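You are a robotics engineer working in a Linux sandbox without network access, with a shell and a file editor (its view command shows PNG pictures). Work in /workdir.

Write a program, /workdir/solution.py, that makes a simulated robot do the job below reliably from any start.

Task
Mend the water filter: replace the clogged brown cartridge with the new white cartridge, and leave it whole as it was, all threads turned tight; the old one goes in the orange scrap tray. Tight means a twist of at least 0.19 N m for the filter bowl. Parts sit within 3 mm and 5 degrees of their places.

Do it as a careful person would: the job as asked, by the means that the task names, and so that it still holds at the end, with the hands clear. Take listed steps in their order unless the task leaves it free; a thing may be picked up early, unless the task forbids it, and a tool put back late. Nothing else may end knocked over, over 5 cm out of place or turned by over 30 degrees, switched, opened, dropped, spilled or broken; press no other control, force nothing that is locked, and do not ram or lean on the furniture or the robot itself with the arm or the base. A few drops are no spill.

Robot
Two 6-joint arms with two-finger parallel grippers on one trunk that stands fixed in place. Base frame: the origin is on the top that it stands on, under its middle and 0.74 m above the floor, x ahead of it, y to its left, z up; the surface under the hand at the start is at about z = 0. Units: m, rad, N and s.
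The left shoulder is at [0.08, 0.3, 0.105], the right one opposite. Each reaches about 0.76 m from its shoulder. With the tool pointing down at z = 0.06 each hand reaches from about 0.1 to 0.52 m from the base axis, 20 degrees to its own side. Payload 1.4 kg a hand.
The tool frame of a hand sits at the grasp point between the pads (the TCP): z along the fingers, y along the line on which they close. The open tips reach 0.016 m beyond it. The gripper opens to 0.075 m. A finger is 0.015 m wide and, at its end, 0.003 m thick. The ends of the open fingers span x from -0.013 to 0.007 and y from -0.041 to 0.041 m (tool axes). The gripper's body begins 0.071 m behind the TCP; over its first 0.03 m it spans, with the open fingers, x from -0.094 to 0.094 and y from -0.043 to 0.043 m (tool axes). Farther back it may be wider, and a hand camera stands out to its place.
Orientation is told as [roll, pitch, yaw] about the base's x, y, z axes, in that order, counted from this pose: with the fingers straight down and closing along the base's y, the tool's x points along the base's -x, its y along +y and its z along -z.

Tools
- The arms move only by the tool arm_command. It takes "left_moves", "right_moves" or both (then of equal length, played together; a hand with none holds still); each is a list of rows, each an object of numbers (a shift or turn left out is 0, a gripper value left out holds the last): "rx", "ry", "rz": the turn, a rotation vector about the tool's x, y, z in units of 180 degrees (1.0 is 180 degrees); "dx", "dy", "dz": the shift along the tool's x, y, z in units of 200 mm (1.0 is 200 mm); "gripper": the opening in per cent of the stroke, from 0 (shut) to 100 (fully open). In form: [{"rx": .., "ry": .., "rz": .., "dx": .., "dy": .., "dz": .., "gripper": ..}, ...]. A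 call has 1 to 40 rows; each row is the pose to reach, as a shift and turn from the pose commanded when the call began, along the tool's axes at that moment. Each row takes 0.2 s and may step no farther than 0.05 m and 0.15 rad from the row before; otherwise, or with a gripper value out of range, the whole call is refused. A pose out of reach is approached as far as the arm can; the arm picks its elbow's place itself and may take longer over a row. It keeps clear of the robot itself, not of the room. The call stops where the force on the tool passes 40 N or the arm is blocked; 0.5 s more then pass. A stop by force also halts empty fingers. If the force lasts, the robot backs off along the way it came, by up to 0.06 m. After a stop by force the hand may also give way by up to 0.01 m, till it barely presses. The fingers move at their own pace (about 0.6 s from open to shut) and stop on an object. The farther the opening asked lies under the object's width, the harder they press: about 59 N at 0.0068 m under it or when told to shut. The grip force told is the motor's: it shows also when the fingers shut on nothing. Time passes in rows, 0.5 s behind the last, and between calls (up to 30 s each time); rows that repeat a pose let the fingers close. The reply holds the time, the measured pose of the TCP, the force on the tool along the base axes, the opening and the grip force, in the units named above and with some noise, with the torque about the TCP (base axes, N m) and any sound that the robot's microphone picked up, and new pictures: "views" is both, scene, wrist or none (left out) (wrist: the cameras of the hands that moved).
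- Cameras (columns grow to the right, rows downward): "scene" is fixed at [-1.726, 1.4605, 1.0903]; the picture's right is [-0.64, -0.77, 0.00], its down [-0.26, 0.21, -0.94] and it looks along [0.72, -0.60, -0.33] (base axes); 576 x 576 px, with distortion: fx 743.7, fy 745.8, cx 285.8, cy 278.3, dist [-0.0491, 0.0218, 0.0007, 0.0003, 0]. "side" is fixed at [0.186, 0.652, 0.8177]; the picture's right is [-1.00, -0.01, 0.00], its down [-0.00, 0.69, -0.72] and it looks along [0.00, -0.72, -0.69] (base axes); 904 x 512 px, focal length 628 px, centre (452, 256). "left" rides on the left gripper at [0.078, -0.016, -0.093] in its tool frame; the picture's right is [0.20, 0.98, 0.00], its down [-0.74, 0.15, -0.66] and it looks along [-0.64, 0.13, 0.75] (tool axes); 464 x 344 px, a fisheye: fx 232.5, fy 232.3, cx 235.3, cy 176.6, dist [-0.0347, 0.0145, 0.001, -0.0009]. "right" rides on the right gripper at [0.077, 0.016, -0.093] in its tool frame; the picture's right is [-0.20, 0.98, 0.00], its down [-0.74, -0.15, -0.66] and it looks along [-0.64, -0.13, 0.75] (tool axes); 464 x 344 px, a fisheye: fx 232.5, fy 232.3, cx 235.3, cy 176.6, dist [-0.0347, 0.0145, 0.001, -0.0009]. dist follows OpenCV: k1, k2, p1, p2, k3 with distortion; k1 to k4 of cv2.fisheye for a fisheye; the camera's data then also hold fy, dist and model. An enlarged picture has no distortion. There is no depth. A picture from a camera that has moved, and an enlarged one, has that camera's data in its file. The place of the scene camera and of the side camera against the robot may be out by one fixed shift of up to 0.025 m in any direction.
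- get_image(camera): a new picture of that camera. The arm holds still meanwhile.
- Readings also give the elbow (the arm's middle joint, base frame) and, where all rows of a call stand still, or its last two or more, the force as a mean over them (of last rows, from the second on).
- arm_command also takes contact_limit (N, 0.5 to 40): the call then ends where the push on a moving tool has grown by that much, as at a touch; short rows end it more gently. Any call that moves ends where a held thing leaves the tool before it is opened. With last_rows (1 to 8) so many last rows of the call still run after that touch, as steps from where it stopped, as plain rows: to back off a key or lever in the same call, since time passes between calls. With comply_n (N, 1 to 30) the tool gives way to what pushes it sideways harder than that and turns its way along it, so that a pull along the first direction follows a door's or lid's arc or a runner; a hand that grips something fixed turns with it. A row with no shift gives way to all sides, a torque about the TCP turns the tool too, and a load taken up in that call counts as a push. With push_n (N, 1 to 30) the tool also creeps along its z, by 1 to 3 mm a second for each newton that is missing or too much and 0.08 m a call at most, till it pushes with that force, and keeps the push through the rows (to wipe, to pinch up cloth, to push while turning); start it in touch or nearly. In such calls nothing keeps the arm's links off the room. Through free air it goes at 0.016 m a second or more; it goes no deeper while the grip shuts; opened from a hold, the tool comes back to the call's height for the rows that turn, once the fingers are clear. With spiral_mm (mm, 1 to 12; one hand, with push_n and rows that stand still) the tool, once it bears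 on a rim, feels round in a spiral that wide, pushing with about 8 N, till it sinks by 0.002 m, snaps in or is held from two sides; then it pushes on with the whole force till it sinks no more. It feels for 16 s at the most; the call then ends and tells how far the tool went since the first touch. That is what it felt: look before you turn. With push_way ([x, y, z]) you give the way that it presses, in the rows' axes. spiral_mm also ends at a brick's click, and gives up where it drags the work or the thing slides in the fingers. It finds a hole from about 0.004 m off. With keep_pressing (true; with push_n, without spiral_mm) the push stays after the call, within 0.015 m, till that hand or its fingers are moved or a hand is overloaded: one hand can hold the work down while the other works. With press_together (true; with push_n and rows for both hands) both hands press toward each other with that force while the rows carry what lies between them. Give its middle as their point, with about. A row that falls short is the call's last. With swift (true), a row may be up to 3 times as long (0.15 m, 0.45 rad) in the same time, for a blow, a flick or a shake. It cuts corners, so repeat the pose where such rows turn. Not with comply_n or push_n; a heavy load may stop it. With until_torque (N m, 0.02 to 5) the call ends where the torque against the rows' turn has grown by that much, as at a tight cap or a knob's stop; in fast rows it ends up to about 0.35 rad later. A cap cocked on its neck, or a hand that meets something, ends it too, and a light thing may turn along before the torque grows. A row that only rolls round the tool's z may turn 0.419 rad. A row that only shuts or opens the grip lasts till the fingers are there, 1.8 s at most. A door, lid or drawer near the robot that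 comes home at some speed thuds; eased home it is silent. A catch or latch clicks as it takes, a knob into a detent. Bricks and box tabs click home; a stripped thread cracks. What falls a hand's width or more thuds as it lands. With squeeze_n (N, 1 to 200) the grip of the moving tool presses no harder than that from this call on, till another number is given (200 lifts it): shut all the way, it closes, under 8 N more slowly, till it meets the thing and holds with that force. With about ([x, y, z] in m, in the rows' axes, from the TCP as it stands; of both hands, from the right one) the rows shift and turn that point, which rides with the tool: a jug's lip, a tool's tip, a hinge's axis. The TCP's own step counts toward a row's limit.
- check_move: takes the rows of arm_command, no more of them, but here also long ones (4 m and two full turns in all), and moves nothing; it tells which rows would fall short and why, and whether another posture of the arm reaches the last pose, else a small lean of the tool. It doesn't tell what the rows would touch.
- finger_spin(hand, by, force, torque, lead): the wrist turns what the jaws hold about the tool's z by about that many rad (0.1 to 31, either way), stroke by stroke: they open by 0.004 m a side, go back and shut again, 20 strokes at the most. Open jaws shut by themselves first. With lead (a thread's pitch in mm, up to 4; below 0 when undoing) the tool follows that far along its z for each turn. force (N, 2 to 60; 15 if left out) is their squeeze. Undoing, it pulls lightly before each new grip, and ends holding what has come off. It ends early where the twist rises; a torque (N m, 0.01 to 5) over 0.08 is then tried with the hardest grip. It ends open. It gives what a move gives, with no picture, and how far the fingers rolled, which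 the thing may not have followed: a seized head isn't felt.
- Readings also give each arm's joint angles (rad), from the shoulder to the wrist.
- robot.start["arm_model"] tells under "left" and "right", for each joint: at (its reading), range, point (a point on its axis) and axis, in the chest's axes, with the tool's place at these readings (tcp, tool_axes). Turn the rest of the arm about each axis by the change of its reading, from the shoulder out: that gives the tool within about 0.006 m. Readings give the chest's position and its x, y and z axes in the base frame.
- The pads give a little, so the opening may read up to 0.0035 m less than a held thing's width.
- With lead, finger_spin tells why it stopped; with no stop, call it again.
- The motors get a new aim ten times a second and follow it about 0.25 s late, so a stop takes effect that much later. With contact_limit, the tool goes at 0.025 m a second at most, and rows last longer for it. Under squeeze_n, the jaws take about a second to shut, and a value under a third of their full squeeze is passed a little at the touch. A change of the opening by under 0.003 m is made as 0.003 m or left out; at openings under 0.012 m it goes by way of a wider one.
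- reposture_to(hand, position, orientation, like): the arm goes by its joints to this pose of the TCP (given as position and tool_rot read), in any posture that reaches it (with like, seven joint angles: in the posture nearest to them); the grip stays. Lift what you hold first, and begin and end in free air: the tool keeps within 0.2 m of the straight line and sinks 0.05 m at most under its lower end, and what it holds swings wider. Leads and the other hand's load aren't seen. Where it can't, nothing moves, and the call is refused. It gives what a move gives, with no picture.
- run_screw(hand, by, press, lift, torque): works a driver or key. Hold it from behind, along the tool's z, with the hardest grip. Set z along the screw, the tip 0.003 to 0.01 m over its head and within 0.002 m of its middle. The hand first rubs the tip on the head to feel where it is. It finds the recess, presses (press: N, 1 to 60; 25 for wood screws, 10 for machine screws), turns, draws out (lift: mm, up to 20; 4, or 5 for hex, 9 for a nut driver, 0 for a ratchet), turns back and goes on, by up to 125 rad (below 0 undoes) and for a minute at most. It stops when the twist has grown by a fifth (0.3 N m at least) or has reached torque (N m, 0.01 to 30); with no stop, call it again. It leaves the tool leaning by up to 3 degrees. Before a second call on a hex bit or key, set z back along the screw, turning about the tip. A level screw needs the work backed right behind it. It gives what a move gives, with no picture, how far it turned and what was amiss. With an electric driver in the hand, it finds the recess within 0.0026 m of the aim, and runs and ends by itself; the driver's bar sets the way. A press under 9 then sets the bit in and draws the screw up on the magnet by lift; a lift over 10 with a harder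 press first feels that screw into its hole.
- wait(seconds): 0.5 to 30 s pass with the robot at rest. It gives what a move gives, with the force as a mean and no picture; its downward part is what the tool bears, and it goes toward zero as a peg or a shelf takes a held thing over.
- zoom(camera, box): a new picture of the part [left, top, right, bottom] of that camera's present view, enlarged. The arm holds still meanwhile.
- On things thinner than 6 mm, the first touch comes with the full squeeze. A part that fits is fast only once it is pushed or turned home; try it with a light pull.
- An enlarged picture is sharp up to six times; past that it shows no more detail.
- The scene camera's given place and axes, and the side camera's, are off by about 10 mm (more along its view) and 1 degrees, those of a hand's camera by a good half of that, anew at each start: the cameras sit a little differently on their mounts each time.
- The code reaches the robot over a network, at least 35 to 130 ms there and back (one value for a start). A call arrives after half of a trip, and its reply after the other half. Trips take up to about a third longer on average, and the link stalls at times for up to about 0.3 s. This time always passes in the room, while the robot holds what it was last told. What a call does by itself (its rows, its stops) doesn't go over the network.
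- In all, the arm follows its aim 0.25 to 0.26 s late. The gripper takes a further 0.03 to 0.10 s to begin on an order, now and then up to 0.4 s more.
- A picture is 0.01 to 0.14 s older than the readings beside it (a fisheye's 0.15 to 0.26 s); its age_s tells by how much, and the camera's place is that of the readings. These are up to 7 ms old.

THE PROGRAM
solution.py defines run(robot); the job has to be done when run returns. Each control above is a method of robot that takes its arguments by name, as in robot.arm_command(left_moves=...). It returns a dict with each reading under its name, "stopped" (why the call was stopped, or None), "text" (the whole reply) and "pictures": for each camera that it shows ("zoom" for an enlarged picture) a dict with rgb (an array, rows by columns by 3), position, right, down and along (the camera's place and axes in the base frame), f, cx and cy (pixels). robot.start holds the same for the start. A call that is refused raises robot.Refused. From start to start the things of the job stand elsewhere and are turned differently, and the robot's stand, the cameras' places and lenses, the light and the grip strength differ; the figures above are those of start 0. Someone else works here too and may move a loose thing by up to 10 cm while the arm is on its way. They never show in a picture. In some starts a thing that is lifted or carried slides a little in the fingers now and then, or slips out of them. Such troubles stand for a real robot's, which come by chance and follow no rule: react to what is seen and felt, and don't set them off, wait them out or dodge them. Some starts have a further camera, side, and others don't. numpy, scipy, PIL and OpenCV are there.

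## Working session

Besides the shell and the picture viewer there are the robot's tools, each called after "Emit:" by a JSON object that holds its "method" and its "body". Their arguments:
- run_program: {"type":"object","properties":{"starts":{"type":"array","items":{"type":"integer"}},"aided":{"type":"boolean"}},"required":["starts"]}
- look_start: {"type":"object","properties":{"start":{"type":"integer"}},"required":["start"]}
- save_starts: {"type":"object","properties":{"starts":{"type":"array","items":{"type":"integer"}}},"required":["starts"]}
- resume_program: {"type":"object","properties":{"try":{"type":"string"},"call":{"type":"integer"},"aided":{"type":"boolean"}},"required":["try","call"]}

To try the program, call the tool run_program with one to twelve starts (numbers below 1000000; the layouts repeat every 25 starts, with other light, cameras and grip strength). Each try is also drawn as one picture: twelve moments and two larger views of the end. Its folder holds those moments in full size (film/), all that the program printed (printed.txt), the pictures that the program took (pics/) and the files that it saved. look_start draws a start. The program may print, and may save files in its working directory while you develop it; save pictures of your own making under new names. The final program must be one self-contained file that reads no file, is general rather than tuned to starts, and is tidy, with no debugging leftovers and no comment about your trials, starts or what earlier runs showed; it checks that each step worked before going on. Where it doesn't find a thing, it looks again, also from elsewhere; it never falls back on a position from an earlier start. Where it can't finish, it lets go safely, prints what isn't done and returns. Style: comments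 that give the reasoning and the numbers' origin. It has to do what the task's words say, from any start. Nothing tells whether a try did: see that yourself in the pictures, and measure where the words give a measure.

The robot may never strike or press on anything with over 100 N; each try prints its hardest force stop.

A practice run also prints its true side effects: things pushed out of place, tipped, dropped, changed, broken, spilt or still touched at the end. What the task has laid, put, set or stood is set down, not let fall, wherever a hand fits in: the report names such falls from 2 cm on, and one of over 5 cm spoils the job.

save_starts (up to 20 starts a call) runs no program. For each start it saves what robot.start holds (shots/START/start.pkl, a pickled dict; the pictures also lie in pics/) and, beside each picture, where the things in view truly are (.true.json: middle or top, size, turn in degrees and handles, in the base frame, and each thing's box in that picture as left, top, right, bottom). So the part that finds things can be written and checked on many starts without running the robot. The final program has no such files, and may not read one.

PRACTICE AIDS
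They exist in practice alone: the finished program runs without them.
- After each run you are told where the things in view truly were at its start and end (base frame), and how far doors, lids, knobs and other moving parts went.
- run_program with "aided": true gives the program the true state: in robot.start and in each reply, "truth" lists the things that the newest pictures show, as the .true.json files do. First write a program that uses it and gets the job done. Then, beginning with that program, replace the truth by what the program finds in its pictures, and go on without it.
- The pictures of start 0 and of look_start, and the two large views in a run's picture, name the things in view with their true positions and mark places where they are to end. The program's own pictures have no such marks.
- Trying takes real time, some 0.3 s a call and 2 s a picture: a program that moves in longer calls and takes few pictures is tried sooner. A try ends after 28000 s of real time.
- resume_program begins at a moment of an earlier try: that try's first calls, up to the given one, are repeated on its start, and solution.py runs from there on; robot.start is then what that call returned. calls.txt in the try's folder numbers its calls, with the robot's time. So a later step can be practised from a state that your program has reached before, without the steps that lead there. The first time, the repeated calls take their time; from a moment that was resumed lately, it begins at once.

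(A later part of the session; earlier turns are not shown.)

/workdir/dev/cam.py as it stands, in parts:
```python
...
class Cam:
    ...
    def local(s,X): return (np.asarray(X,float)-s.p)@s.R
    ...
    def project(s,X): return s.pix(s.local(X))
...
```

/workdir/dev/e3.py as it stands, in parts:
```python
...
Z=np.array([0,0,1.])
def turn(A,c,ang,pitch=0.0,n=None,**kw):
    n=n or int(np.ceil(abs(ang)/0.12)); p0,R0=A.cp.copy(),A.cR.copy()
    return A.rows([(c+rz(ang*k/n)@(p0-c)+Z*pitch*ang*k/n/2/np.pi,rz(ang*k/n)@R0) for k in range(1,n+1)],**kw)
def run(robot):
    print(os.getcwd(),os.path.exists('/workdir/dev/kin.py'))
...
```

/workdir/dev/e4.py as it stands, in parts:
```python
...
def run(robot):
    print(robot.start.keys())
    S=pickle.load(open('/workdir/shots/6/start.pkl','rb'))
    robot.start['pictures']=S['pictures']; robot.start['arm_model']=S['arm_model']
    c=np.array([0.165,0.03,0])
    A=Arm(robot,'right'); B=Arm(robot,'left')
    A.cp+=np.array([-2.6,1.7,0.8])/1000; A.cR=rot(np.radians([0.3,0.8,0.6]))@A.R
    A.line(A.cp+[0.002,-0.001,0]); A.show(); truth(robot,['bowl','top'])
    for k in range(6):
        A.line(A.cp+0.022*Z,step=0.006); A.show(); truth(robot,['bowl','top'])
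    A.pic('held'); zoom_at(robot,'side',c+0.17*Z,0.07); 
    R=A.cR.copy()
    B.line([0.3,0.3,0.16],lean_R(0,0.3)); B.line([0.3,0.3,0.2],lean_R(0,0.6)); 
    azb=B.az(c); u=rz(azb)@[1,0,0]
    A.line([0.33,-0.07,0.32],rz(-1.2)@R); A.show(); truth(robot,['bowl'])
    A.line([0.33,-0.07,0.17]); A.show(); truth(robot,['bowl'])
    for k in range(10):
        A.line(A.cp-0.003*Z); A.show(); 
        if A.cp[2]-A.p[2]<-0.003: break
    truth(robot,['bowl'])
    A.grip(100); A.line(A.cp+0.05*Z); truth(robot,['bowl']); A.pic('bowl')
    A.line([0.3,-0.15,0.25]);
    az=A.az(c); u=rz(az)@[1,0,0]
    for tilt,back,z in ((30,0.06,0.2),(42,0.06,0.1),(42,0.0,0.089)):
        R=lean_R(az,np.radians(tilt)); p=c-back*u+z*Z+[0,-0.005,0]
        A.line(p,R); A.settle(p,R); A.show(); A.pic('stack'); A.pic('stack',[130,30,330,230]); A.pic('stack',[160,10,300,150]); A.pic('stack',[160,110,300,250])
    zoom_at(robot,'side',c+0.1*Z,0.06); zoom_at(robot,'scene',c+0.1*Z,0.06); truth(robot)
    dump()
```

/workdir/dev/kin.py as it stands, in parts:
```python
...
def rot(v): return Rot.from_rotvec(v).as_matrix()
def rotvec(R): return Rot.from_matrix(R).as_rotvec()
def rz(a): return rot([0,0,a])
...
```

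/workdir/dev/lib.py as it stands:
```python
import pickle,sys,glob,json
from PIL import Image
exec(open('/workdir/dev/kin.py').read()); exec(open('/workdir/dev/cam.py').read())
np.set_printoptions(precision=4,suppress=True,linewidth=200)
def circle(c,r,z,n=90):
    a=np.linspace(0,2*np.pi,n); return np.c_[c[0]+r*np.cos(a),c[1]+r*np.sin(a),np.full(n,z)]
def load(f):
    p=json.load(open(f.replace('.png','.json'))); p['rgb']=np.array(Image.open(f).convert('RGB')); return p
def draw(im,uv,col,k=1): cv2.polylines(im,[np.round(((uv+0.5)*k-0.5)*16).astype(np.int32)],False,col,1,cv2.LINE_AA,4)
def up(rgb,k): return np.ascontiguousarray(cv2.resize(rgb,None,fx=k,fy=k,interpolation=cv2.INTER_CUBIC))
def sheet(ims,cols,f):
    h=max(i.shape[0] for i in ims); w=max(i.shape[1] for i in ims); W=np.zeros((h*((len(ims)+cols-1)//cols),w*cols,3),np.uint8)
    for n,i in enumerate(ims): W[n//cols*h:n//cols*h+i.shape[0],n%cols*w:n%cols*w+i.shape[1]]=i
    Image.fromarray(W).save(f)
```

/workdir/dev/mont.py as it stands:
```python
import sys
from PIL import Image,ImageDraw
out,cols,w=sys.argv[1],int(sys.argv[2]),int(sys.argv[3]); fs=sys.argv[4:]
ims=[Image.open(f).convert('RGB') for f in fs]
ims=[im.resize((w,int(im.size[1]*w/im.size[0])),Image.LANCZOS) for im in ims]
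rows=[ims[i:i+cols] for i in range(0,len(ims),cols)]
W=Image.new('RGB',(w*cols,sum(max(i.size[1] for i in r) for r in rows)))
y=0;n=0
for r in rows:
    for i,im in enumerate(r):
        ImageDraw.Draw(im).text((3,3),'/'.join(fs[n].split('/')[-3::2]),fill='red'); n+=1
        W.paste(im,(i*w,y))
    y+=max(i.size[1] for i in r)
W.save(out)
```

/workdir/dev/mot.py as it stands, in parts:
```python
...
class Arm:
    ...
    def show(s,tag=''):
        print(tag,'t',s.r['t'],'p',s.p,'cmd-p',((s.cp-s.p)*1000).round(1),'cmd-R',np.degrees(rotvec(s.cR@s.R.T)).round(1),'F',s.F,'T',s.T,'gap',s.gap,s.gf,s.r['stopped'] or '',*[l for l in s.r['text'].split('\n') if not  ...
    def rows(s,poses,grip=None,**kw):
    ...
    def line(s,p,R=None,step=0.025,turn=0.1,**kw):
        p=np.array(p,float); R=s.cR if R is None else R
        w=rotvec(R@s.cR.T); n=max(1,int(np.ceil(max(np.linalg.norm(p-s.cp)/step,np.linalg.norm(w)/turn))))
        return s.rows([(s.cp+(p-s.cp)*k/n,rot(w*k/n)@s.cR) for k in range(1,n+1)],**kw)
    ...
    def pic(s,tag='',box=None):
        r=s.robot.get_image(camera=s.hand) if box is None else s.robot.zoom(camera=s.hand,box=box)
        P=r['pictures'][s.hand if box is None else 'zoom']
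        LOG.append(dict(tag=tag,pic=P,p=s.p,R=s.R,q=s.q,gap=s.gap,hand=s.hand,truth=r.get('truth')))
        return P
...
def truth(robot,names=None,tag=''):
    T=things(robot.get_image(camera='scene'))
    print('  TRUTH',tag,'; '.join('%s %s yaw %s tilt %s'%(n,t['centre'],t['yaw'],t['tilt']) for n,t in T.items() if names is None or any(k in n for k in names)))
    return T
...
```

Emit:
{"method": "resume_program", "body": {"try": "007_start6", "call": 98, "aided": true}}

```text
start 6: the program ran to its end; ended at 194 s after 59 calls; force stops 1, the hardest at 49 N; side effects: none; picture: runs/008_start6/film.png
truly, at the start (base frame, m): white cartridge middle [0.07, -0.084, 0.016], turned 20.0 degrees; mesh screen middle [0.165, 0.03, 0.076], turned -90.0 degrees; resin cartridge middle [0.165, 0.03, 0.093], turned -90.0 degrees; mesh screen middle [0.165, 0.03, 0.111], turned -90.0 degrees; carbon cartridge middle [0.165, 0.03, 0.128], turned -90.0 degrees; top strainer middle [0.165, 0.03, 0.146], turned -90.0 degrees; filter bowl middle [0.165, 0.03, 0.107], turned -90.0 degrees; clogged brown cartridge middle [0.165, 0.03, 0.058], turned -90.0 degrees; orange scrap tray top [0.249, -0.182, 0.004], turned 90.0 degrees; orange scrap tray middle [0.249, -0.182, 0.014], turned 90.0 degrees; filter leaflet middle [0.503, -0.001, 0.133], turned -94.0 degrees
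truly, at the end (base frame, m): white cartridge middle [0.07, -0.084, 0.016], turned 20.0 degrees; mesh screen middle [0.234, -0.024, 0.031], turned -129.0 degrees; resin cartridge middle [0.271, -0.021, 0.026], turned -143.0 degrees; mesh screen middle [0.271, -0.021, 0.009], turned -142.0 degrees; carbon cartridge middle [0.354, -0.316, 0.028], turned -27.0 degrees; top strainer middle [0.349, -0.312, 0.011], turned -27.0 degrees; filter bowl middle [0.335, -0.067, 0.033], turned 103.0 degrees; clogged brown cartridge middle [0.22, -0.013, 0.032], turned -129.0 degrees; orange scrap tray top [0.227, -0.186, 0.004], turned 100.0 degrees; orange scrap tray middle [0.227, -0.186, 0.014], turned 100.0 degrees; filter leaflet middle [0.505, -0.001, 0.133], turned -94.0 degrees
r [0.166, 0.031, 0.146] yaw -89.0 tilt 0; filter bowl [0.166, 0.034, 0.205] yaw -17.0 tilt 1
 t 162.7 p [0.1721 0.0267 0.2857] cmd-p [ 0.3  1.7 45.9] cmd-R [0.2 0.4 0.5] F [3.9 4.1 2.3] T [-0.07  0.01  0.02] gap 0.0338 31.5 
  TRUTH  top strainer [0.166, 0.031, 0.146] yaw -89.0 tilt 0; filter bowl [0.163, 0.033, 0.206] yaw -17.0 tilt 1
 t 168.9 p [ 0.3229 -0.0723  0.2737] cmd-p [ 7.1  2.3 46.3] cmd-R [-0.  -0.6 -0.8] F [1.2 1.9 1.6] T [-0.05  0.05  0.01] gap 0.0338 30.8  heard: thud
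  TRUTH  filter bowl [0.321, -0.064, 0.198] yaw -85.0 tilt 1
 t 170.9 p [ 0.351  -0.0388  0.1669] cmd-p [-21.  -31.2   3.1] cmd-R [-9.6  8.8 -2. ] F [-1.4  3.4 15.5] T [-0.21 -0.04 -0.07] gap 0.0338 30.3 
  TRUTH  filter bowl [0.34, -0.051, 0.109] yaw -77.0 tilt 22
 t 171.8 p [ 0.3528 -0.0367  0.1651] cmd-p [-22.8 -33.3   1.9] cmd-R [-10.2   9.4  -2. ] F [-1.4  2.4 15.5] T [-0.2   0.   -0.11] gap 0.0335 29.2 
 t 172.6 p [ 0.3543 -0.0349  0.1642] cmd-p [-24.3 -35.1  -0.2] cmd-R [-10.5   9.6  -2.2] F [-0.6  3.8 14.7] T [-0.15 -0.05 -0.06] gap 0.0335 29.5 
 t 173.4 p [ 0.3552 -0.0339  0.1635] cmd-p [-25.2 -36.1  -2.5] cmd-R [-11.   10.2  -2.3] F [-1.2  4.2 15. ] T [-0.25 -0.01 -0.05] gap 0.0335 28.5 
 t 174.2 p [ 0.3561 -0.0331  0.1618] cmd-p [-26.1 -36.9  -3.8] cmd-R [-11.1  10.4  -2.2] F [-2.2  4.7 15.3] T [-0.24 -0.04 -0.05] gap 0.0335 29.0 
  TRUTH  filter bowl [0.344, -0.049, 0.107] yaw -76.0 tilt 25
  TRUTH  filter bowl [0.335, -0.067, 0.033] yaw 103.0 tilt 90
 t 183.2 p [ 0.1467 -0.0341  0.1988] cmd-p [-0.4 -4.3 42.6] cmd-R [-1.1  0.4  0.5] F [-0.4 -2.4 -3.7] T [ 0.02 -0.01 -0.02] gap 0.0751 0.0 
 t 188.2 p [ 0.1471 -0.0343  0.0989] cmd-p [-1.  -5.5 42.1] cmd-R [-1.2  0.5  0.8] F [-1.6 -1.7 -1.8] T [ 0.04 -0.02 -0.04] gap 0.0751 0.1 
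 t 193.0 p [0.1633 0.0249 0.0887] cmd-p [2.4 0.5 2. ] cmd-R [ 0.4 -0.7 -0. ] F [-0.2 -0.6 -2.3] T [0.04 0.01 0.02] gap 0.0751 0.1  stops so far: 1, the hardest at 49 N
  TRUTH  mesh screen [0.271, -0.021, 0.009] yaw -142.0 tilt 180; top strainer [0.349, -0.312, 0.011] yaw -27.0 tilt 161; orange scrap tray [0.227, -0.186, 0.014] yaw 100.0 tilt 0; white cartridge [0.07, -0.084, 0.016] yaw 20.0 tilt 0; resin cartridge [0.271, -0.021, 0.026] yaw -143.0 tilt 180; carbon cartridge [0.354, -0.316, 0.028] yaw -27.0 tilt 161; mesh screen2 [0.234, -0.024, 0.031] yaw -129.0 tilt 93; clogged brown cartridge [0.22, -0.013, 0.032] yaw -129.0 tilt 93; filter bowl [0.335, -0.067, 0.033] yaw 103.0 tilt 90; filter leaflet [0.505, -0.001, 0.133] yaw -94.0 tilt 0
```

```bash
cd /workdir; head -8 runs/008_start6/printed.txt | cut -c1-330; python3 - <<'E'
s=open('dev/e4.py').read()
s=s.replace("    for k in range(6):\n","    A.line(A.cp+0.01*Z); turn(A,c+[0.002,-0.002,0],np.radians(-53)); A.show(); truth(robot,['bowl','top'])\n    for k in range(6):\n")
s=s.replace("0.022*Z","0.02*Z")
s=s.replace("    A.pic('held');","    assert A.p[2]>0.32\n    A.pic('held');")
s=s.replace("A.line([0.33,-0.07,0.32],rz(-1.2)@R)","A.line([0.33,-0.07,0.325],rz(-0.55)@R)")
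s=s.replace("def run","""def turn(A,c,ang,pitch=0.0,n=None,**kw):
    n=n or int(np.ceil(abs(ang)/0.12)); p0,R0=A.cp.copy(),A.cR.copy()
    return A.rows([(c+rz(ang*k/n)@(p0-c)+Z*pitch*ang*k/n/2/np.pi,rz(ang*k/n)@R0) for k in range(1,n+1)],**kw)
def run""")
open('dev/e4.py','w').write(s)
E
cat dev/kin.py dev/mot.py dev/e4.py > solution.py
```

```text
dict_keys(['stopped', 'text', 't', 'left_position', 'left_tool_rot', 'left_ft_force', 'left_torque', 'left_finger_gap', 'left_gripper_force', 'left_joint angles', 'left_elbow', 'right_position', 'right_tool_rot', 'right_ft_force', 'right_torque', 'right_finger_gap', 'right_gripper_force', 'right_joint angles', 'right_elbow', "ri
 t 154.5 p [0.1748 0.0265 0.1988] cmd-p [-2.4  1.9  0.8] cmd-R [0.4 0.8 0.6] F [-2.2 -2.3 -3.3] T [ 0.03 -0.05 -0.06] gap 0.0338 31.0 
  TRUTH  filter bowl [0.165, 0.03, 0.119] yaw -17.0 tilt 2; top strainer [0.165, 0.031, 0.146] yaw -89.0 tilt 0
 t 156.0 p [0.1747 0.0279 0.221 ] cmd-p [-2.3  0.5  0.6] cmd-R [0.2 0.8 0.4] F [-1.4 -2.8 -4.5] T [ 0.01 -0.06  0.01] gap 0.0338 31.2 
  TRUTH  filter bowl [0.166, 0.032, 0.141] yaw -17.0 tilt 2; top strainer [0.165, 0.031, 0.146] yaw -89.0 tilt 0
 t 157.5 p [0.1752 0.0277 0.241 ] cmd-p [-2.8  0.7  2.6] cmd-R [0.2 0.7 0.3] F [-2.  -3.3 -4.1] T [ 0.02 -0.02 -0.04] gap 0.0338 31.5 
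  TRUTH  top strainer [0.165, 0.031, 0.146] yaw -89.0 tilt 0; filter bowl [0.166, 0.032, 0.161] yaw -17.0 tilt 2
 t 159.1 p [0.175  0.0275 0.264 ] cmd-p [-2.6  0.9  1.6] cmd-R [0.2 0.8 0.3] F [-2.2 -4.1 -5.3] T [ 0.04 -0.03 -0.02] gap 0.0338 31.4 
```

Emit:
{"method": "resume_program", "body": {"try": "007_start6", "call": 98, "aided": true}}

```text
start 6: the program ran to its end; ended at 200 s after 67 calls; force stops 0; side effects: none; picture: runs/009_start6/film.png
truly, at the start (base frame, m): white cartridge middle [0.07, -0.084, 0.016], turned 20.0 degrees; mesh screen middle [0.165, 0.03, 0.076], turned -90.0 degrees; resin cartridge middle [0.165, 0.03, 0.093], turned -90.0 degrees; mesh screen middle [0.165, 0.03, 0.111], turned -90.0 degrees; carbon cartridge middle [0.165, 0.03, 0.128], turned -90.0 degrees; top strainer middle [0.165, 0.03, 0.146], turned -90.0 degrees; filter bowl middle [0.165, 0.03, 0.107], turned -90.0 degrees; clogged brown cartridge middle [0.165, 0.03, 0.058], turned -90.0 degrees; orange scrap tray top [0.249, -0.182, 0.004], turned 90.0 degrees; orange scrap tray middle [0.249, -0.182, 0.014], turned 90.0 degrees; filter leaflet middle [0.503, -0.001, 0.133], turned -94.0 degrees
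truly, at the end (base frame, m): white cartridge middle [0.07, -0.084, 0.016], turned 20.0 degrees; mesh screen middle [0.165, 0.029, 0.076], turned -90.0 degrees; resin cartridge middle [0.165, 0.029, 0.093], turned -91.0 degrees; mesh screen middle [0.165, 0.029, 0.111], turned -91.0 degrees; carbon cartridge middle [0.164, 0.03, 0.128], turned -91.0 degrees; top strainer middle [0.164, 0.03, 0.146], turned -91.0 degrees; filter bowl middle [0.327, -0.069, 0.073], turned -100.0 degrees; clogged brown cartridge middle [0.165, 0.029, 0.058], turned -90.0 degrees; orange scrap tray top [0.249, -0.182, 0.004], turned 90.0 degrees; orange scrap tray middle [0.249, -0.182, 0.014], turned 90.0 degrees; filter leaflet middle [0.503, -0.001, 0.133], turned -94.0 degrees
-0.0769  0.1634] cmd-p [6.1 6.9 6.6] cmd-R [ 1.8 -2.2  0.3] F [ 2.9  2.7 -0.2] T [-0.01  0.03 -0.04] gap 0.0338 31.2 
  TRUTH  filter bowl [0.324, -0.071, 0.088] yaw -101.0 tilt 2
 t 175.4 p [ 0.3271 -0.0748  0.1619] cmd-p [2.9 4.8 5.1] cmd-R [ 1.  -1.4  0.4] F [0.9 3.5 0.9] T [-0.11  0.02 -0.02] gap 0.0338 31.6 
 t 176.2 p [ 0.3267 -0.074   0.1598] cmd-p [3.3 4.  4.2] cmd-R [ 1.1 -1.4  0.2] F [1.2 2.3 0.7] T [-0.08  0.07 -0.02] gap 0.0338 31.1 
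 t 177.1 p [ 0.3271 -0.0745  0.1564] cmd-p [2.9 4.5 4.6] cmd-R [ 1.1 -1.4  0.4] F [2.3 2.9 0.3] T [-0.05  0.05 -0.04] gap 0.0338 31.6 
 t 177.9 p [ 0.3274 -0.0739  0.1545] cmd-p [2.6 3.9 3.5] cmd-R [ 1.  -1.3  0.2] F [1.6 2.4 0.7] T [-0.09  0.01 -0.02] gap 0.0338 31.4 
 t 178.7 p [ 0.3274 -0.0738  0.1515] cmd-p [2.6 3.8 3.5] cmd-R [ 1.  -1.3  0.3] F [0.7 1.7 0.8] T [-0.1   0.06 -0.01] gap 0.0338 31.0 
 t 179.5 p [ 0.328  -0.0739  0.1494] cmd-p [2.  3.9 2.6] cmd-R [ 0.9 -1.2  0.4] F [0.7 1.5 0.5] T [-0.03  0.02 -0.06] gap 0.0338 31.1 
 t 180.3 p [ 0.3291 -0.073   0.1488] cmd-p [0.9 3.  0.2] cmd-R [ 0.5 -1.   0.3] F [0.4 0.5 7.4] T [-0.14  0.19 -0.04] gap 0.0338 31.4 
 t 181.1 p [ 0.3317 -0.0693  0.1489] cmd-p [-1.7 -0.7 -2.9] cmd-R [-0.5 -0.1  0.1] F [ 0.8 -0.3  7.6] T [-0.11  0.23  0.  ] gap 0.0338 30.6 
 t 181.9 p [ 0.3344 -0.0671  0.1491] cmd-p [-4.4 -2.9 -6.1] cmd-R [-1.2  0.7  0.1] F [-0.4 -0.6  8.4] T [-0.08  0.18  0.01] gap 0.0338 30.7 
  TRUTH  filter bowl [0.331, -0.065, 0.075] yaw -100.0 tilt 5
  TRUTH  filter bowl [0.327, -0.069, 0.073] yaw -100.0 tilt 0
 t 190.9 p [ 0.1479 -0.0308  0.2003] cmd-p [-1.4 -3.8 -0.5] cmd-R [-0.6  0.2 -0.2] F [1.  2.6 1.9] T [ 0.04 -0.03  0.  ] gap 0.0745 0.1 
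 t 195.4 p [ 0.1467 -0.0309  0.1004] cmd-p [0.3 0.5 0.9] cmd-R [ 0.2 -0.2 -0.2] F [-0.8 -1.7 -1.3] T [0.02 0.05 0.03] gap 0.0745 0.1 
 t 199.5 p [0.1641 0.0254 0.0885] cmd-p [-0.9  0.3  0.3] cmd-R [ 0.1 -0.2  0.3] F [1.8 2.7 0.8] T [-0.03  0.    0.03] gap 0.0745 0.0 
  TRUTH  orange scrap tray [0.249, -0.182, 0.014] yaw 90.0 tilt 0; white cartridge [0.07, -0.084, 0.016] yaw 20.0 tilt 0; clogged brown cartridge [0.165, 0.029, 0.058] yaw -90.0 tilt 0; filter bowl [0.327, -0.069, 0.073] yaw -100.0 tilt 0; mesh screen [0.165, 0.029, 0.076] yaw -90.0 tilt 0; resin cartridge [0.165, 0.029, 0.093] yaw -91.0 tilt 0; mesh screen2 [0.165, 0.029, 0.111] yaw -91.0 tilt 0; carbon cartridge [0.164, 0.03, 0.128] yaw -91.0 tilt 0; filter leaflet [0.503, -0.001, 0.133] yaw -94.0 tilt 0; top strainer [0.164, 0.03, 0.146] yaw -91.0 tilt 0
```

```bash
cd /workdir; d=$(ls -d runs/* | tail -1); head -14 $d/printed.txt | tail -13;  python3 dev/mont.py pics/m.png 4 464 $(ls $d/pics/*.png | grep -v scene | tail -16)
```

```text
 t 154.5 p [0.1748 0.0265 0.1988] cmd-p [-2.4  1.9  0.8] cmd-R [0.4 0.8 0.6] F [-2.2 -2.3 -3.3] T [ 0.03 -0.05 -0.06] gap 0.0338 31.0 
  TRUTH  filter bowl [0.165, 0.03, 0.119] yaw -17.0 tilt 2; top strainer [0.165, 0.031, 0.146] yaw -89.0 tilt 0
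 t 157.7 p [0.1687 0.0219 0.2071] cmd-p [1.9 2.  2.5] cmd-R [ 0.9 -0.3 -1.3] F [2.2 2.5 1.7] T [0.01 0.05 0.03] gap 0.0338 31.5 
  TRUTH  filter bowl [0.164, 0.028, 0.127] yaw -69.0 tilt 1; top strainer [0.164, 0.029, 0.146] yaw -90.0 tilt 0
 t 159.3 p [0.1705 0.0241 0.2287] cmd-p [ 0.1 -0.2  0.9] cmd-R [-0.1  0.1 -0.4] F [-0.2 -4.2 -4.7] T [0.07 0.01 0.04] gap 0.0338 31.4 
  TRUTH  top strainer [0.164, 0.029, 0.146] yaw -90.0 tilt 0; filter bowl [0.165, 0.031, 0.148] yaw -69.0 tilt 0
 t 160.8 p [0.1714 0.0239 0.2481] cmd-p [-0.8  0.   1.5] cmd-R [ 0.  -0.  -0.3] F [-0.8 -2.7 -4.6] T [ 0.06 -0.03  0.02] gap 0.0338 31.3 
  TRUTH  top strainer [0.164, 0.029, 0.146] yaw -90.0 tilt 0; filter bowl [0.165, 0.031, 0.168] yaw -69.0 tilt 1
 t 162.3 p [0.1703 0.0233 0.2687] cmd-p [0.3 0.6 0.9] cmd-R [-0.1  0.  -0.5] F [-0.6 -3.4 -6.1] T [0.06 0.01 0.04] gap 0.0338 31.2 
  TRUTH  top strainer [0.164, 0.029, 0.146] yaw -90.0 tilt 0; filter bowl [0.164, 0.031, 0.189] yaw -69.0 tilt 0
 t 163.8 p [0.1705 0.0241 0.2882] cmd-p [ 0.1 -0.2  1.4] cmd-R [ 0.  -0.  -0.5] F [ 0.4 -1.7 -5.7] T [0.02 0.   0.05] gap 0.0338 31.4 
  TRUTH  top strainer [0.164, 0.03, 0.146] yaw -91.0 tilt 0; filter bowl [0.164, 0.033, 0.209] yaw -69.0 tilt 1
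 t 165.4 p [0.1705 0.0246 0.309 ] cmd-p [ 0.1 -0.7  0.6] cmd-R [-0.2  0.1 -0.5] F [ 0.6 -3.1 -5.8] T [ 0.08 -0.02  0.05] gap 0.0338 31.2 
```

View /workdir/pics/m.png

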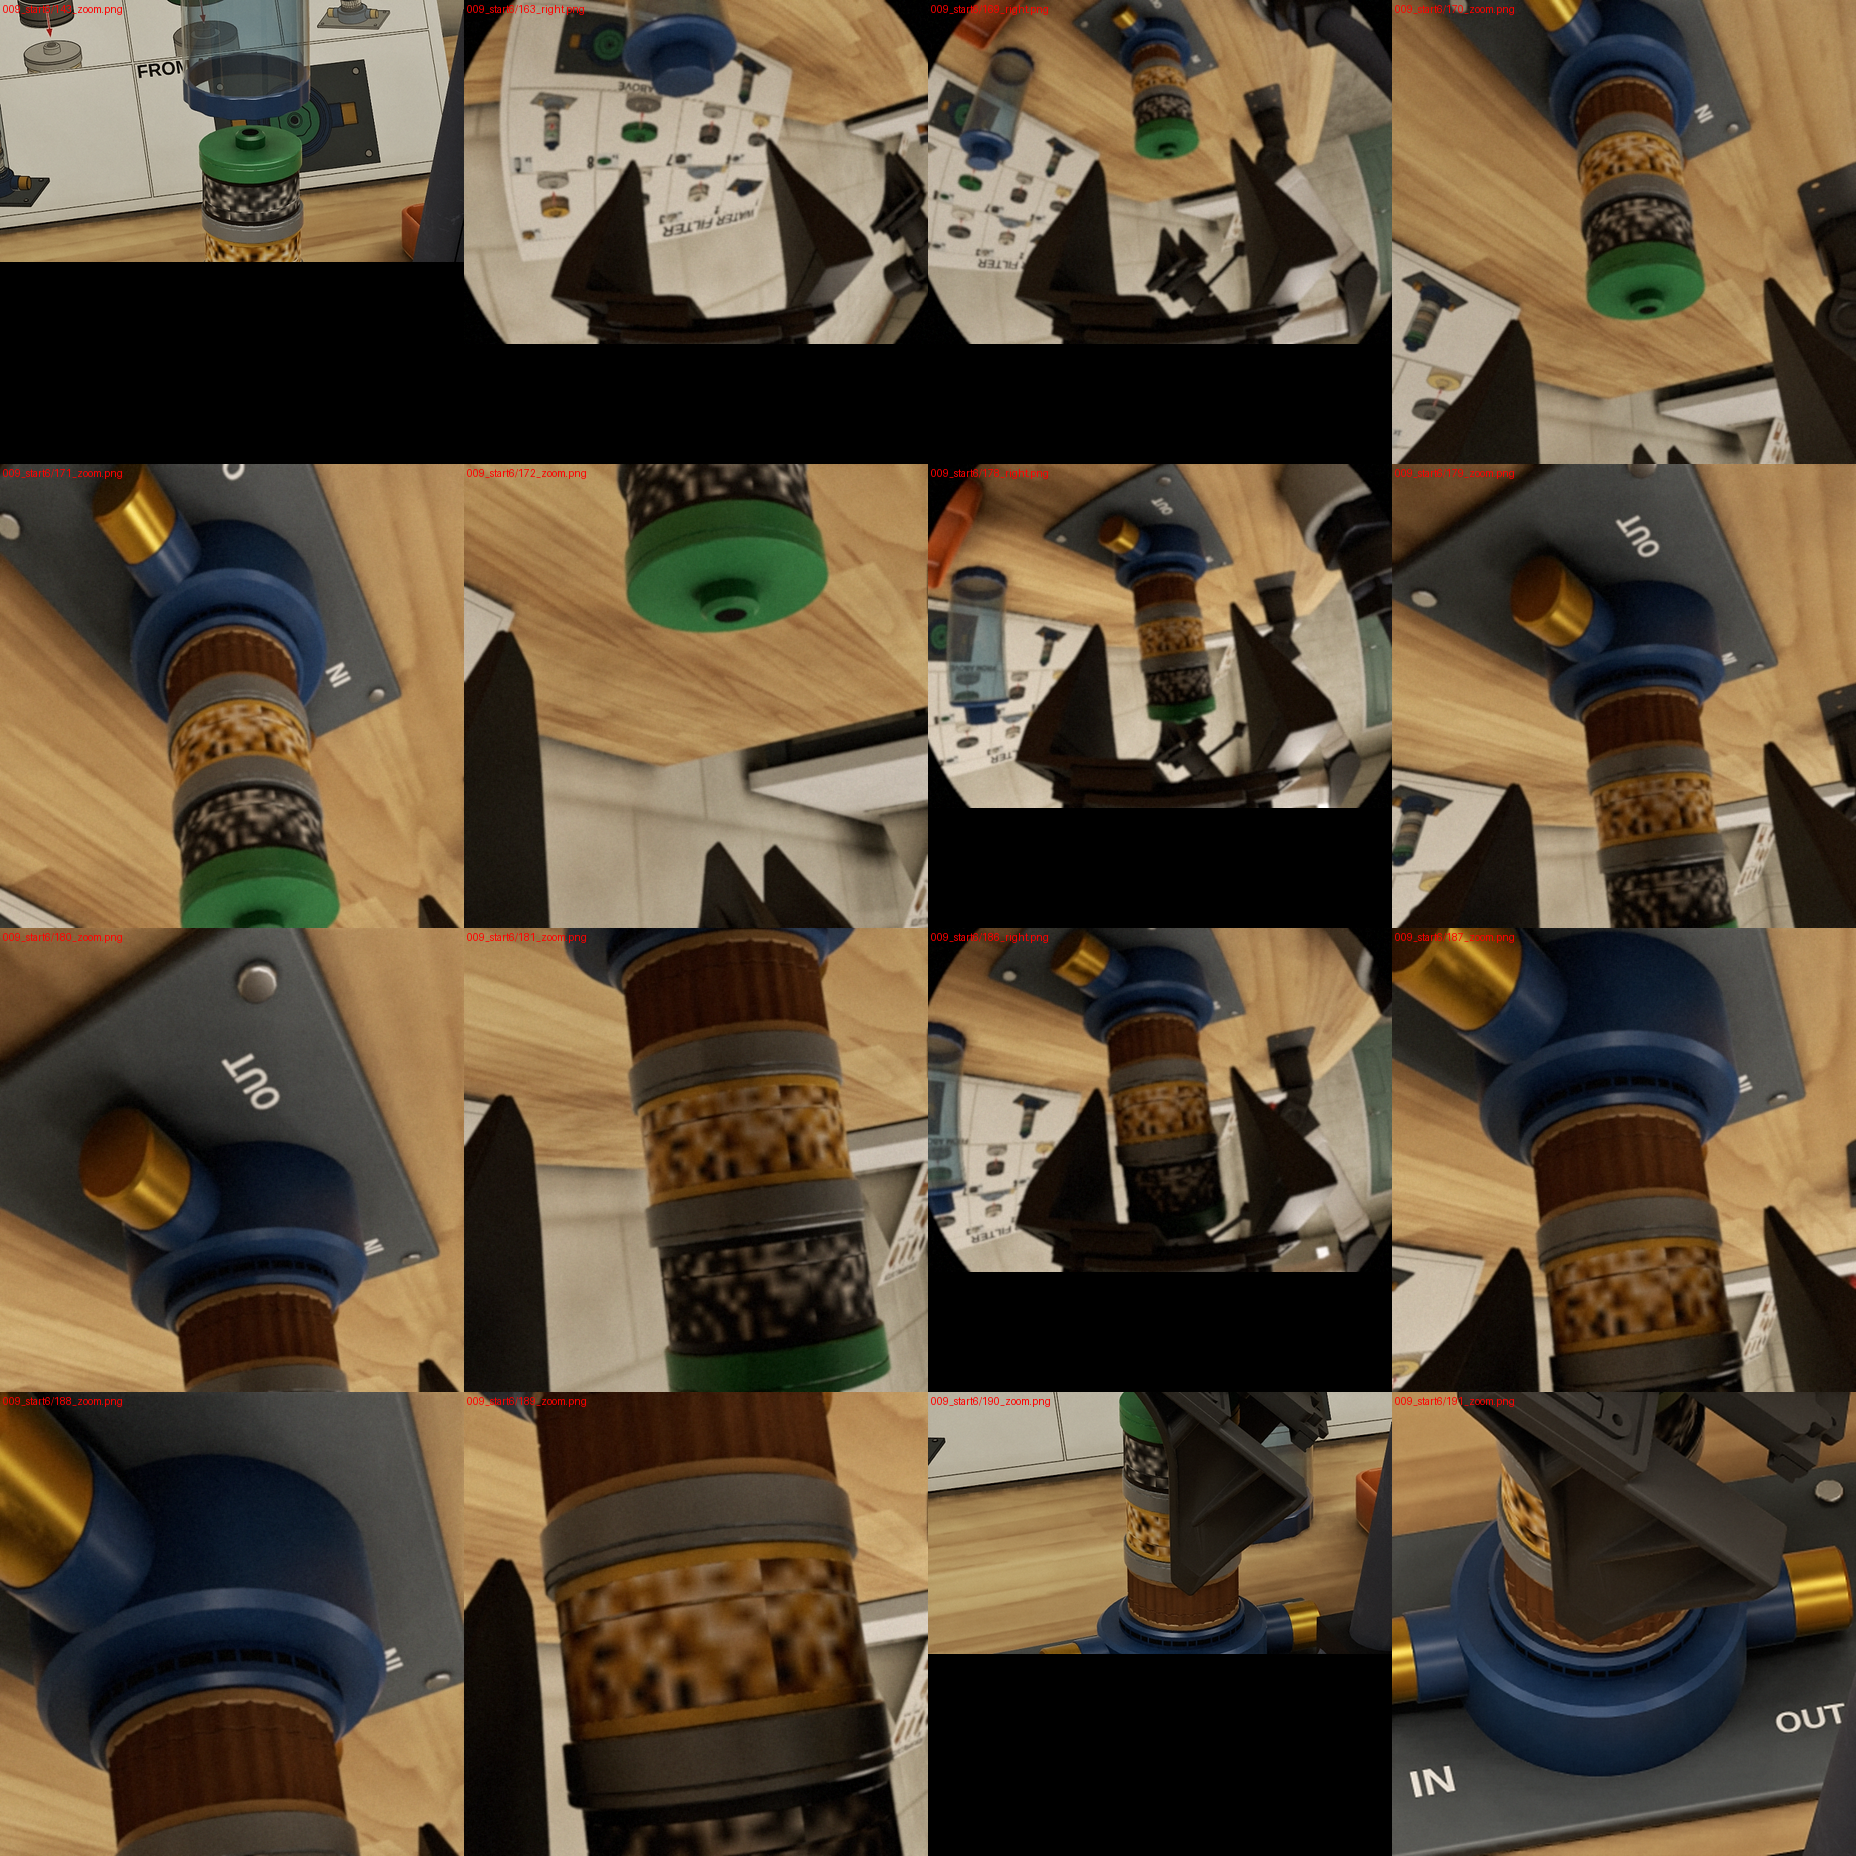

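```bash
cd /workdir; cat > dev/fit.py <<'E'
Z=np.array([0,0,1.])
class Shape:
    def __init__(s,solids=(),rings=(),walls=(),lines=()):
        s.solids,s.rings,s.walls,s.lines=list(solids),list(rings),list(walls),list(lines)
    def __add__(s,o): return Shape(s.solids+o.solids,s.rings+o.rings,s.walls+o.walls,s.lines+o.lines)
    def up(s,h): return Shape([(r,a+h,b+h) for r,a,b in s.solids],[(r,z+h) for r,z in s.rings],[(r,a+h,b+h) for r,a,b in s.walls],[(np.add(a,h*Z),np.add(b,h*Z)) for a,b in s.lines])
    def edges(s,eye,step):
        P,T,I=[],[],[]
        d=np.hypot(*eye[:2]); b=np.arctan2(eye[1],eye[0])
        for k,(r,z) in enumerate(s.rings):
            a=b+np.linspace(-np.pi,np.pi,int(2*np.pi*r/step)+6,endpoint=False)
            P.append(np.c_[r*np.cos(a),r*np.sin(a),0*a+z]); T.append(np.c_[-np.sin(a),np.cos(a),0*a]); I+= [k]*len(a)
        lines=[]
        for k,(r,z0,z1) in enumerate(s.walls):
            if d>r:
                for a in (b+np.arccos(r/d),b-np.arccos(r/d)):
                    lines.append(((r*np.cos(a),r*np.sin(a),z0),(r*np.cos(a),r*np.sin(a),z1),100+k))
        for a,e,k in lines+[(a,e,200+k) for k,(a,e) in enumerate(s.lines)]:
            a,e=np.array(a),np.array(e); L=np.linalg.norm(e-a); n=int(L/step*(1.5 if k<200 else 0.5))+1
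            P.append(a+np.outer((np.arange(n)+0.5)/n,e-a)); T.append(np.tile((e-a)/L,(n,1))); I+=[k]*n
        P,T,I=np.vstack(P),np.vstack(T),np.array(I)
        ok=~s.hides(P,eye)
        return P[ok],T[ok],I[ok]
    def hides(s,P,eye):
        D=eye-P; hid=np.zeros(len(P),bool)
        a=(D[:,:2]**2).sum(1)+1e-12; b=(P[:,:2]*D[:,:2]).sum(1); c=(P[:,:2]**2).sum(1); dz=np.where(abs(D[:,2])<1e-9,1e-9,D[:,2])
        for r,z0,z1 in s.solids:
            q=b*b-a*(c-(r-0.0002)**2); w=np.sqrt(np.maximum(q,0))
            u,v=(z0+1e-4-P[:,2])/dz,(z1-1e-4-P[:,2])/dz
            lo=np.maximum.reduce([(-b-w)/a,np.minimum(u,v),0*a]); hi=np.minimum.reduce([(-b+w)/a,np.maximum(u,v),0*a+1])
            hid|=(q>0)&(hi>lo)
        return hid
def edge_image(C):
    if not hasattr(C,'soft'):
        g=np.log(C.rgb.astype(np.float32)+25); m=g.mean(2,keepdims=True)
        C.soft=cv2.GaussianBlur(m+2*(g-m),(0,0),0.8)
    return C.soft
def profiles(C,uv,n,W):
    t=np.arange(-W-1,W+2); tang=n[:,::-1]*[1,-1]; acc=0
    for o in (-2.5,-0.8,0.8,2.5):
        m=(uv[:,None]+t[None,:,None]*n[:,None]+o*tang[:,None]).astype(np.float32)
        acc=acc+cv2.remap(edge_image(C),m[...,0],m[...,1],cv2.INTER_LINEAR,borderMode=cv2.BORDER_REPLICATE)
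    return np.linalg.norm(acc[:,2:]-acc[:,:-2],axis=2)/8
def linearise(shape,C,p,R,pivot,step):
    P,T,I=shape.edges(R.T@(C.p-p),step); X=p+P@R.T; T=T@R.T
    if getattr(C,'hidden',None): ok=~C.hidden(X); X,T,I,P=X[ok],T[ok],I[ok],P[ok]
    uv=C.project(X); h,w=C.rgb.shape[:2]
    ok=(uv>3).all(1)&(uv<[w-4,h-4]).all(1)&(C.local(X)[:,2]>0.01); X,T,uv,I,P=X[ok],T[ok],uv[ok],I[ok],P[ok]
    G=np.stack([(C.project(X+1e-4*e)-uv)/1e-4 for e in np.eye(3)],2)
    t=np.einsum('nij,nj->ni',G,T); L=np.linalg.norm(t,axis=1); n=t[:,::-1]*[1,-1]/L[:,None]
    g=np.einsum('ni,nij->nj',n,G)
    return uv,n,np.c_[g,np.cross(X-p-R@pivot,g)],L/np.linalg.norm(g,axis=1),I,P
def fit(shape,cams,p,R,sd,pivot=(0,0,0),step=0.003,search=True):
    """sd: prior sigmas (3 shifts, 3 turns), base axes"""
    rng=np.random.default_rng(0); sd=np.maximum(np.array(sd,float),1e-7); pivot=np.array(pivot,float); p=np.array(p,float); tot=np.zeros(6)
    def apply(d):
        nonlocal p,R,tot
        c=p+R@pivot+d[:3]; R=rot(d[3:])@R; p=c-R@pivot; tot=tot+d
    for scale in ((1,0.3) if search else ()):
        Ls=[linearise(shape,C,p,R,pivot,step) for C in cams]
        J=np.vstack([l[2] for l in Ls]); wt=np.concatenate([l[3] for l in Ls])
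        if len(J)<15: return None
        spread=np.sqrt(((J*sd*scale)**2).sum(1).mean()); W=int(3.2*spread)+5
        E=np.vstack([profiles(C,l[0],l[1],W) for C,l in zip(cams,Ls) if len(l[0])]); E=E/(E+0.05)
        D=rng.normal(size=(6000,6))*sd*scale; D[0]=0; blur=max(1.,spread/6); sig=0.4*scale
        for it in range(7):
            B=cv2.GaussianBlur(E,(0,0),sigmaX=blur,sigmaY=0.01)-cv2.GaussianBlur(E,(0,0),sigmaX=3*blur+2,sigmaY=0.01)
            B=np.pad(B/(B.std()+1e-9),((0,0),(1,1))); k=np.clip(np.rint(D@J.T).astype(int)+W+1,0,2*W+2)
            sc=B[np.arange(len(J)),k]@wt/wt.sum()-0.015*(((D+tot)/sd)**2).sum(1)
            best=D[np.argsort(-sc)[:40]]
            D=np.vstack([best,np.repeat(best,30,0)+rng.normal(size=(1200,6))*sd*sig*rng.uniform(0.2,1,(1200,1))]); sig*=0.65; blur=max(1.,blur*0.6)
        apply(best[0])
    for W in (5,4,3,3):
        Ls=[linearise(shape,C,p,R,pivot,step/2) for C in cams]
        J=np.vstack([l[2] for l in Ls]); wt=np.concatenate([l[3] for l in Ls])
        if len(J)<15: return None
        E=np.vstack([profiles(C,l[0],l[1],W) for C,l in zip(cams,Ls) if len(l[0])]); t=np.arange(-W,W+1)
        k=np.argmax(E*np.exp(-0.5*(t/W)**2),1).clip(1,2*W-1); i=np.arange(len(k)); a,b,c=E[i,k-1],E[i,k],E[i,k+1]
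        peak=(b>=a)&(b>=c); off=t[k]+np.where(peak,0.5*(a-c)/np.minimum(a-2*b+c,-1e-6),0)
        w0=wt*peak*b*b/(b*b+0.03**2); d=np.zeros(6)
        for _ in range(5):
            w=w0/(1+((off-J@d)/1.0)**2)**2/4
            H=J.T@(J*w[:,None])+np.diag(1/sd**2); d=np.linalg.solve(H,J.T@(w*off)-tot/sd**2)
        apply(d)
    res=off-J@d
    return dict(p=p,R=R,q=float((w0*(abs(res)<1.2)).sum()/wt.sum()),n=len(J),sd=np.sqrt(np.diag(np.linalg.inv(H))),res=res,w=w0,J=J,I=np.concatenate([l[4] for l in Ls]),P=np.vstack([l[5] for l in Ls]),tot=tot)
def overlay(C,shape,p,R,im=None,k=1,col=(255,255,0)):
    im=up(C.rgb,k) if im is None else im
    for u in linearise(shape,C,p,R,np.zeros(3),0.003)[0]: cv2.circle(im,tuple(np.round(((u+0.5)*k-0.5)*16).astype(int)),12,col,-1,cv2.LINE_AA,4)
    return im
def disc(r,z0,z1,top=True,bottom=True): return Shape([(r,z0,z1)],[(r,z0)]*bottom+[(r,z1)]*top,[(r,z0,z1)])
E
cat > dev/t3.py <<'E'
exec(open('/workdir/dev/lib.py').read()); exec(open('/workdir/dev/fit.py').read())
L=pickle.load(open('runs/009_start6/log.pkl','rb'))
S=disc(.026,.042,.067,top=False)+disc(.0275,.067,.077)+disc(.026,.077,.102,False,False)+disc(.0275,.102,.112)+disc(.026,.112,.137,False,False)+disc(.0275,.137,.147)+disc(.008,.147,.153)
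Bs=disc(.042,.005,.031)+disc(.04,.031,.033,bottom=False)+disc(.03,.033,.042)
ims=[]
for grp in ((3,4,5,6),(7,8,9,10),(11,12,13,14)):
    cams=[Cam(L[i]['pic']) for i in grp[1:]]
    r=fit(S,cams[:1],[0.165,0.0295,0],np.eye(3),[.005]*3+[.04,.04,0],pivot=(0,0,0.09))
    r=fit(S,cams,r['p'],r['R'],[.002]*3+[.02,.02,0],pivot=(0,0,0.09))
    print(r['p'],np.degrees(rotvec(r['R'])),r['q'],r['n'],r['sd']*1000)
    for C in cams[1:]: ims.append(overlay(C,S+Bs,r['p'],r['R'],k=1.35))
sheet(ims,3,'pics/m.png')
E
time python3 dev/t3.py
```

```text
[0.1681 0.0255 0.0059] [-0.5878  0.2332 -0.0004] 0.5795398798262037 1732 [0.0924 0.1856 0.1986 1.9535 1.2993 0.0001]
[0.1679 0.028  0.0047] [-1.0523  0.1042 -0.0012] 0.6094712860884559 1271 [0.0794 0.1633 0.0916 3.6848 1.8701 0.0001]
[0.1665 0.0287 0.0052] [-0.9064  0.5696 -0.001 ] 0.6984526202546368 978 [0.0652 0.1052 0.0785 2.8961 2.0267 0.0001]
real	0m3.614s
user	0m4.024s
sys	0m0.342s
```

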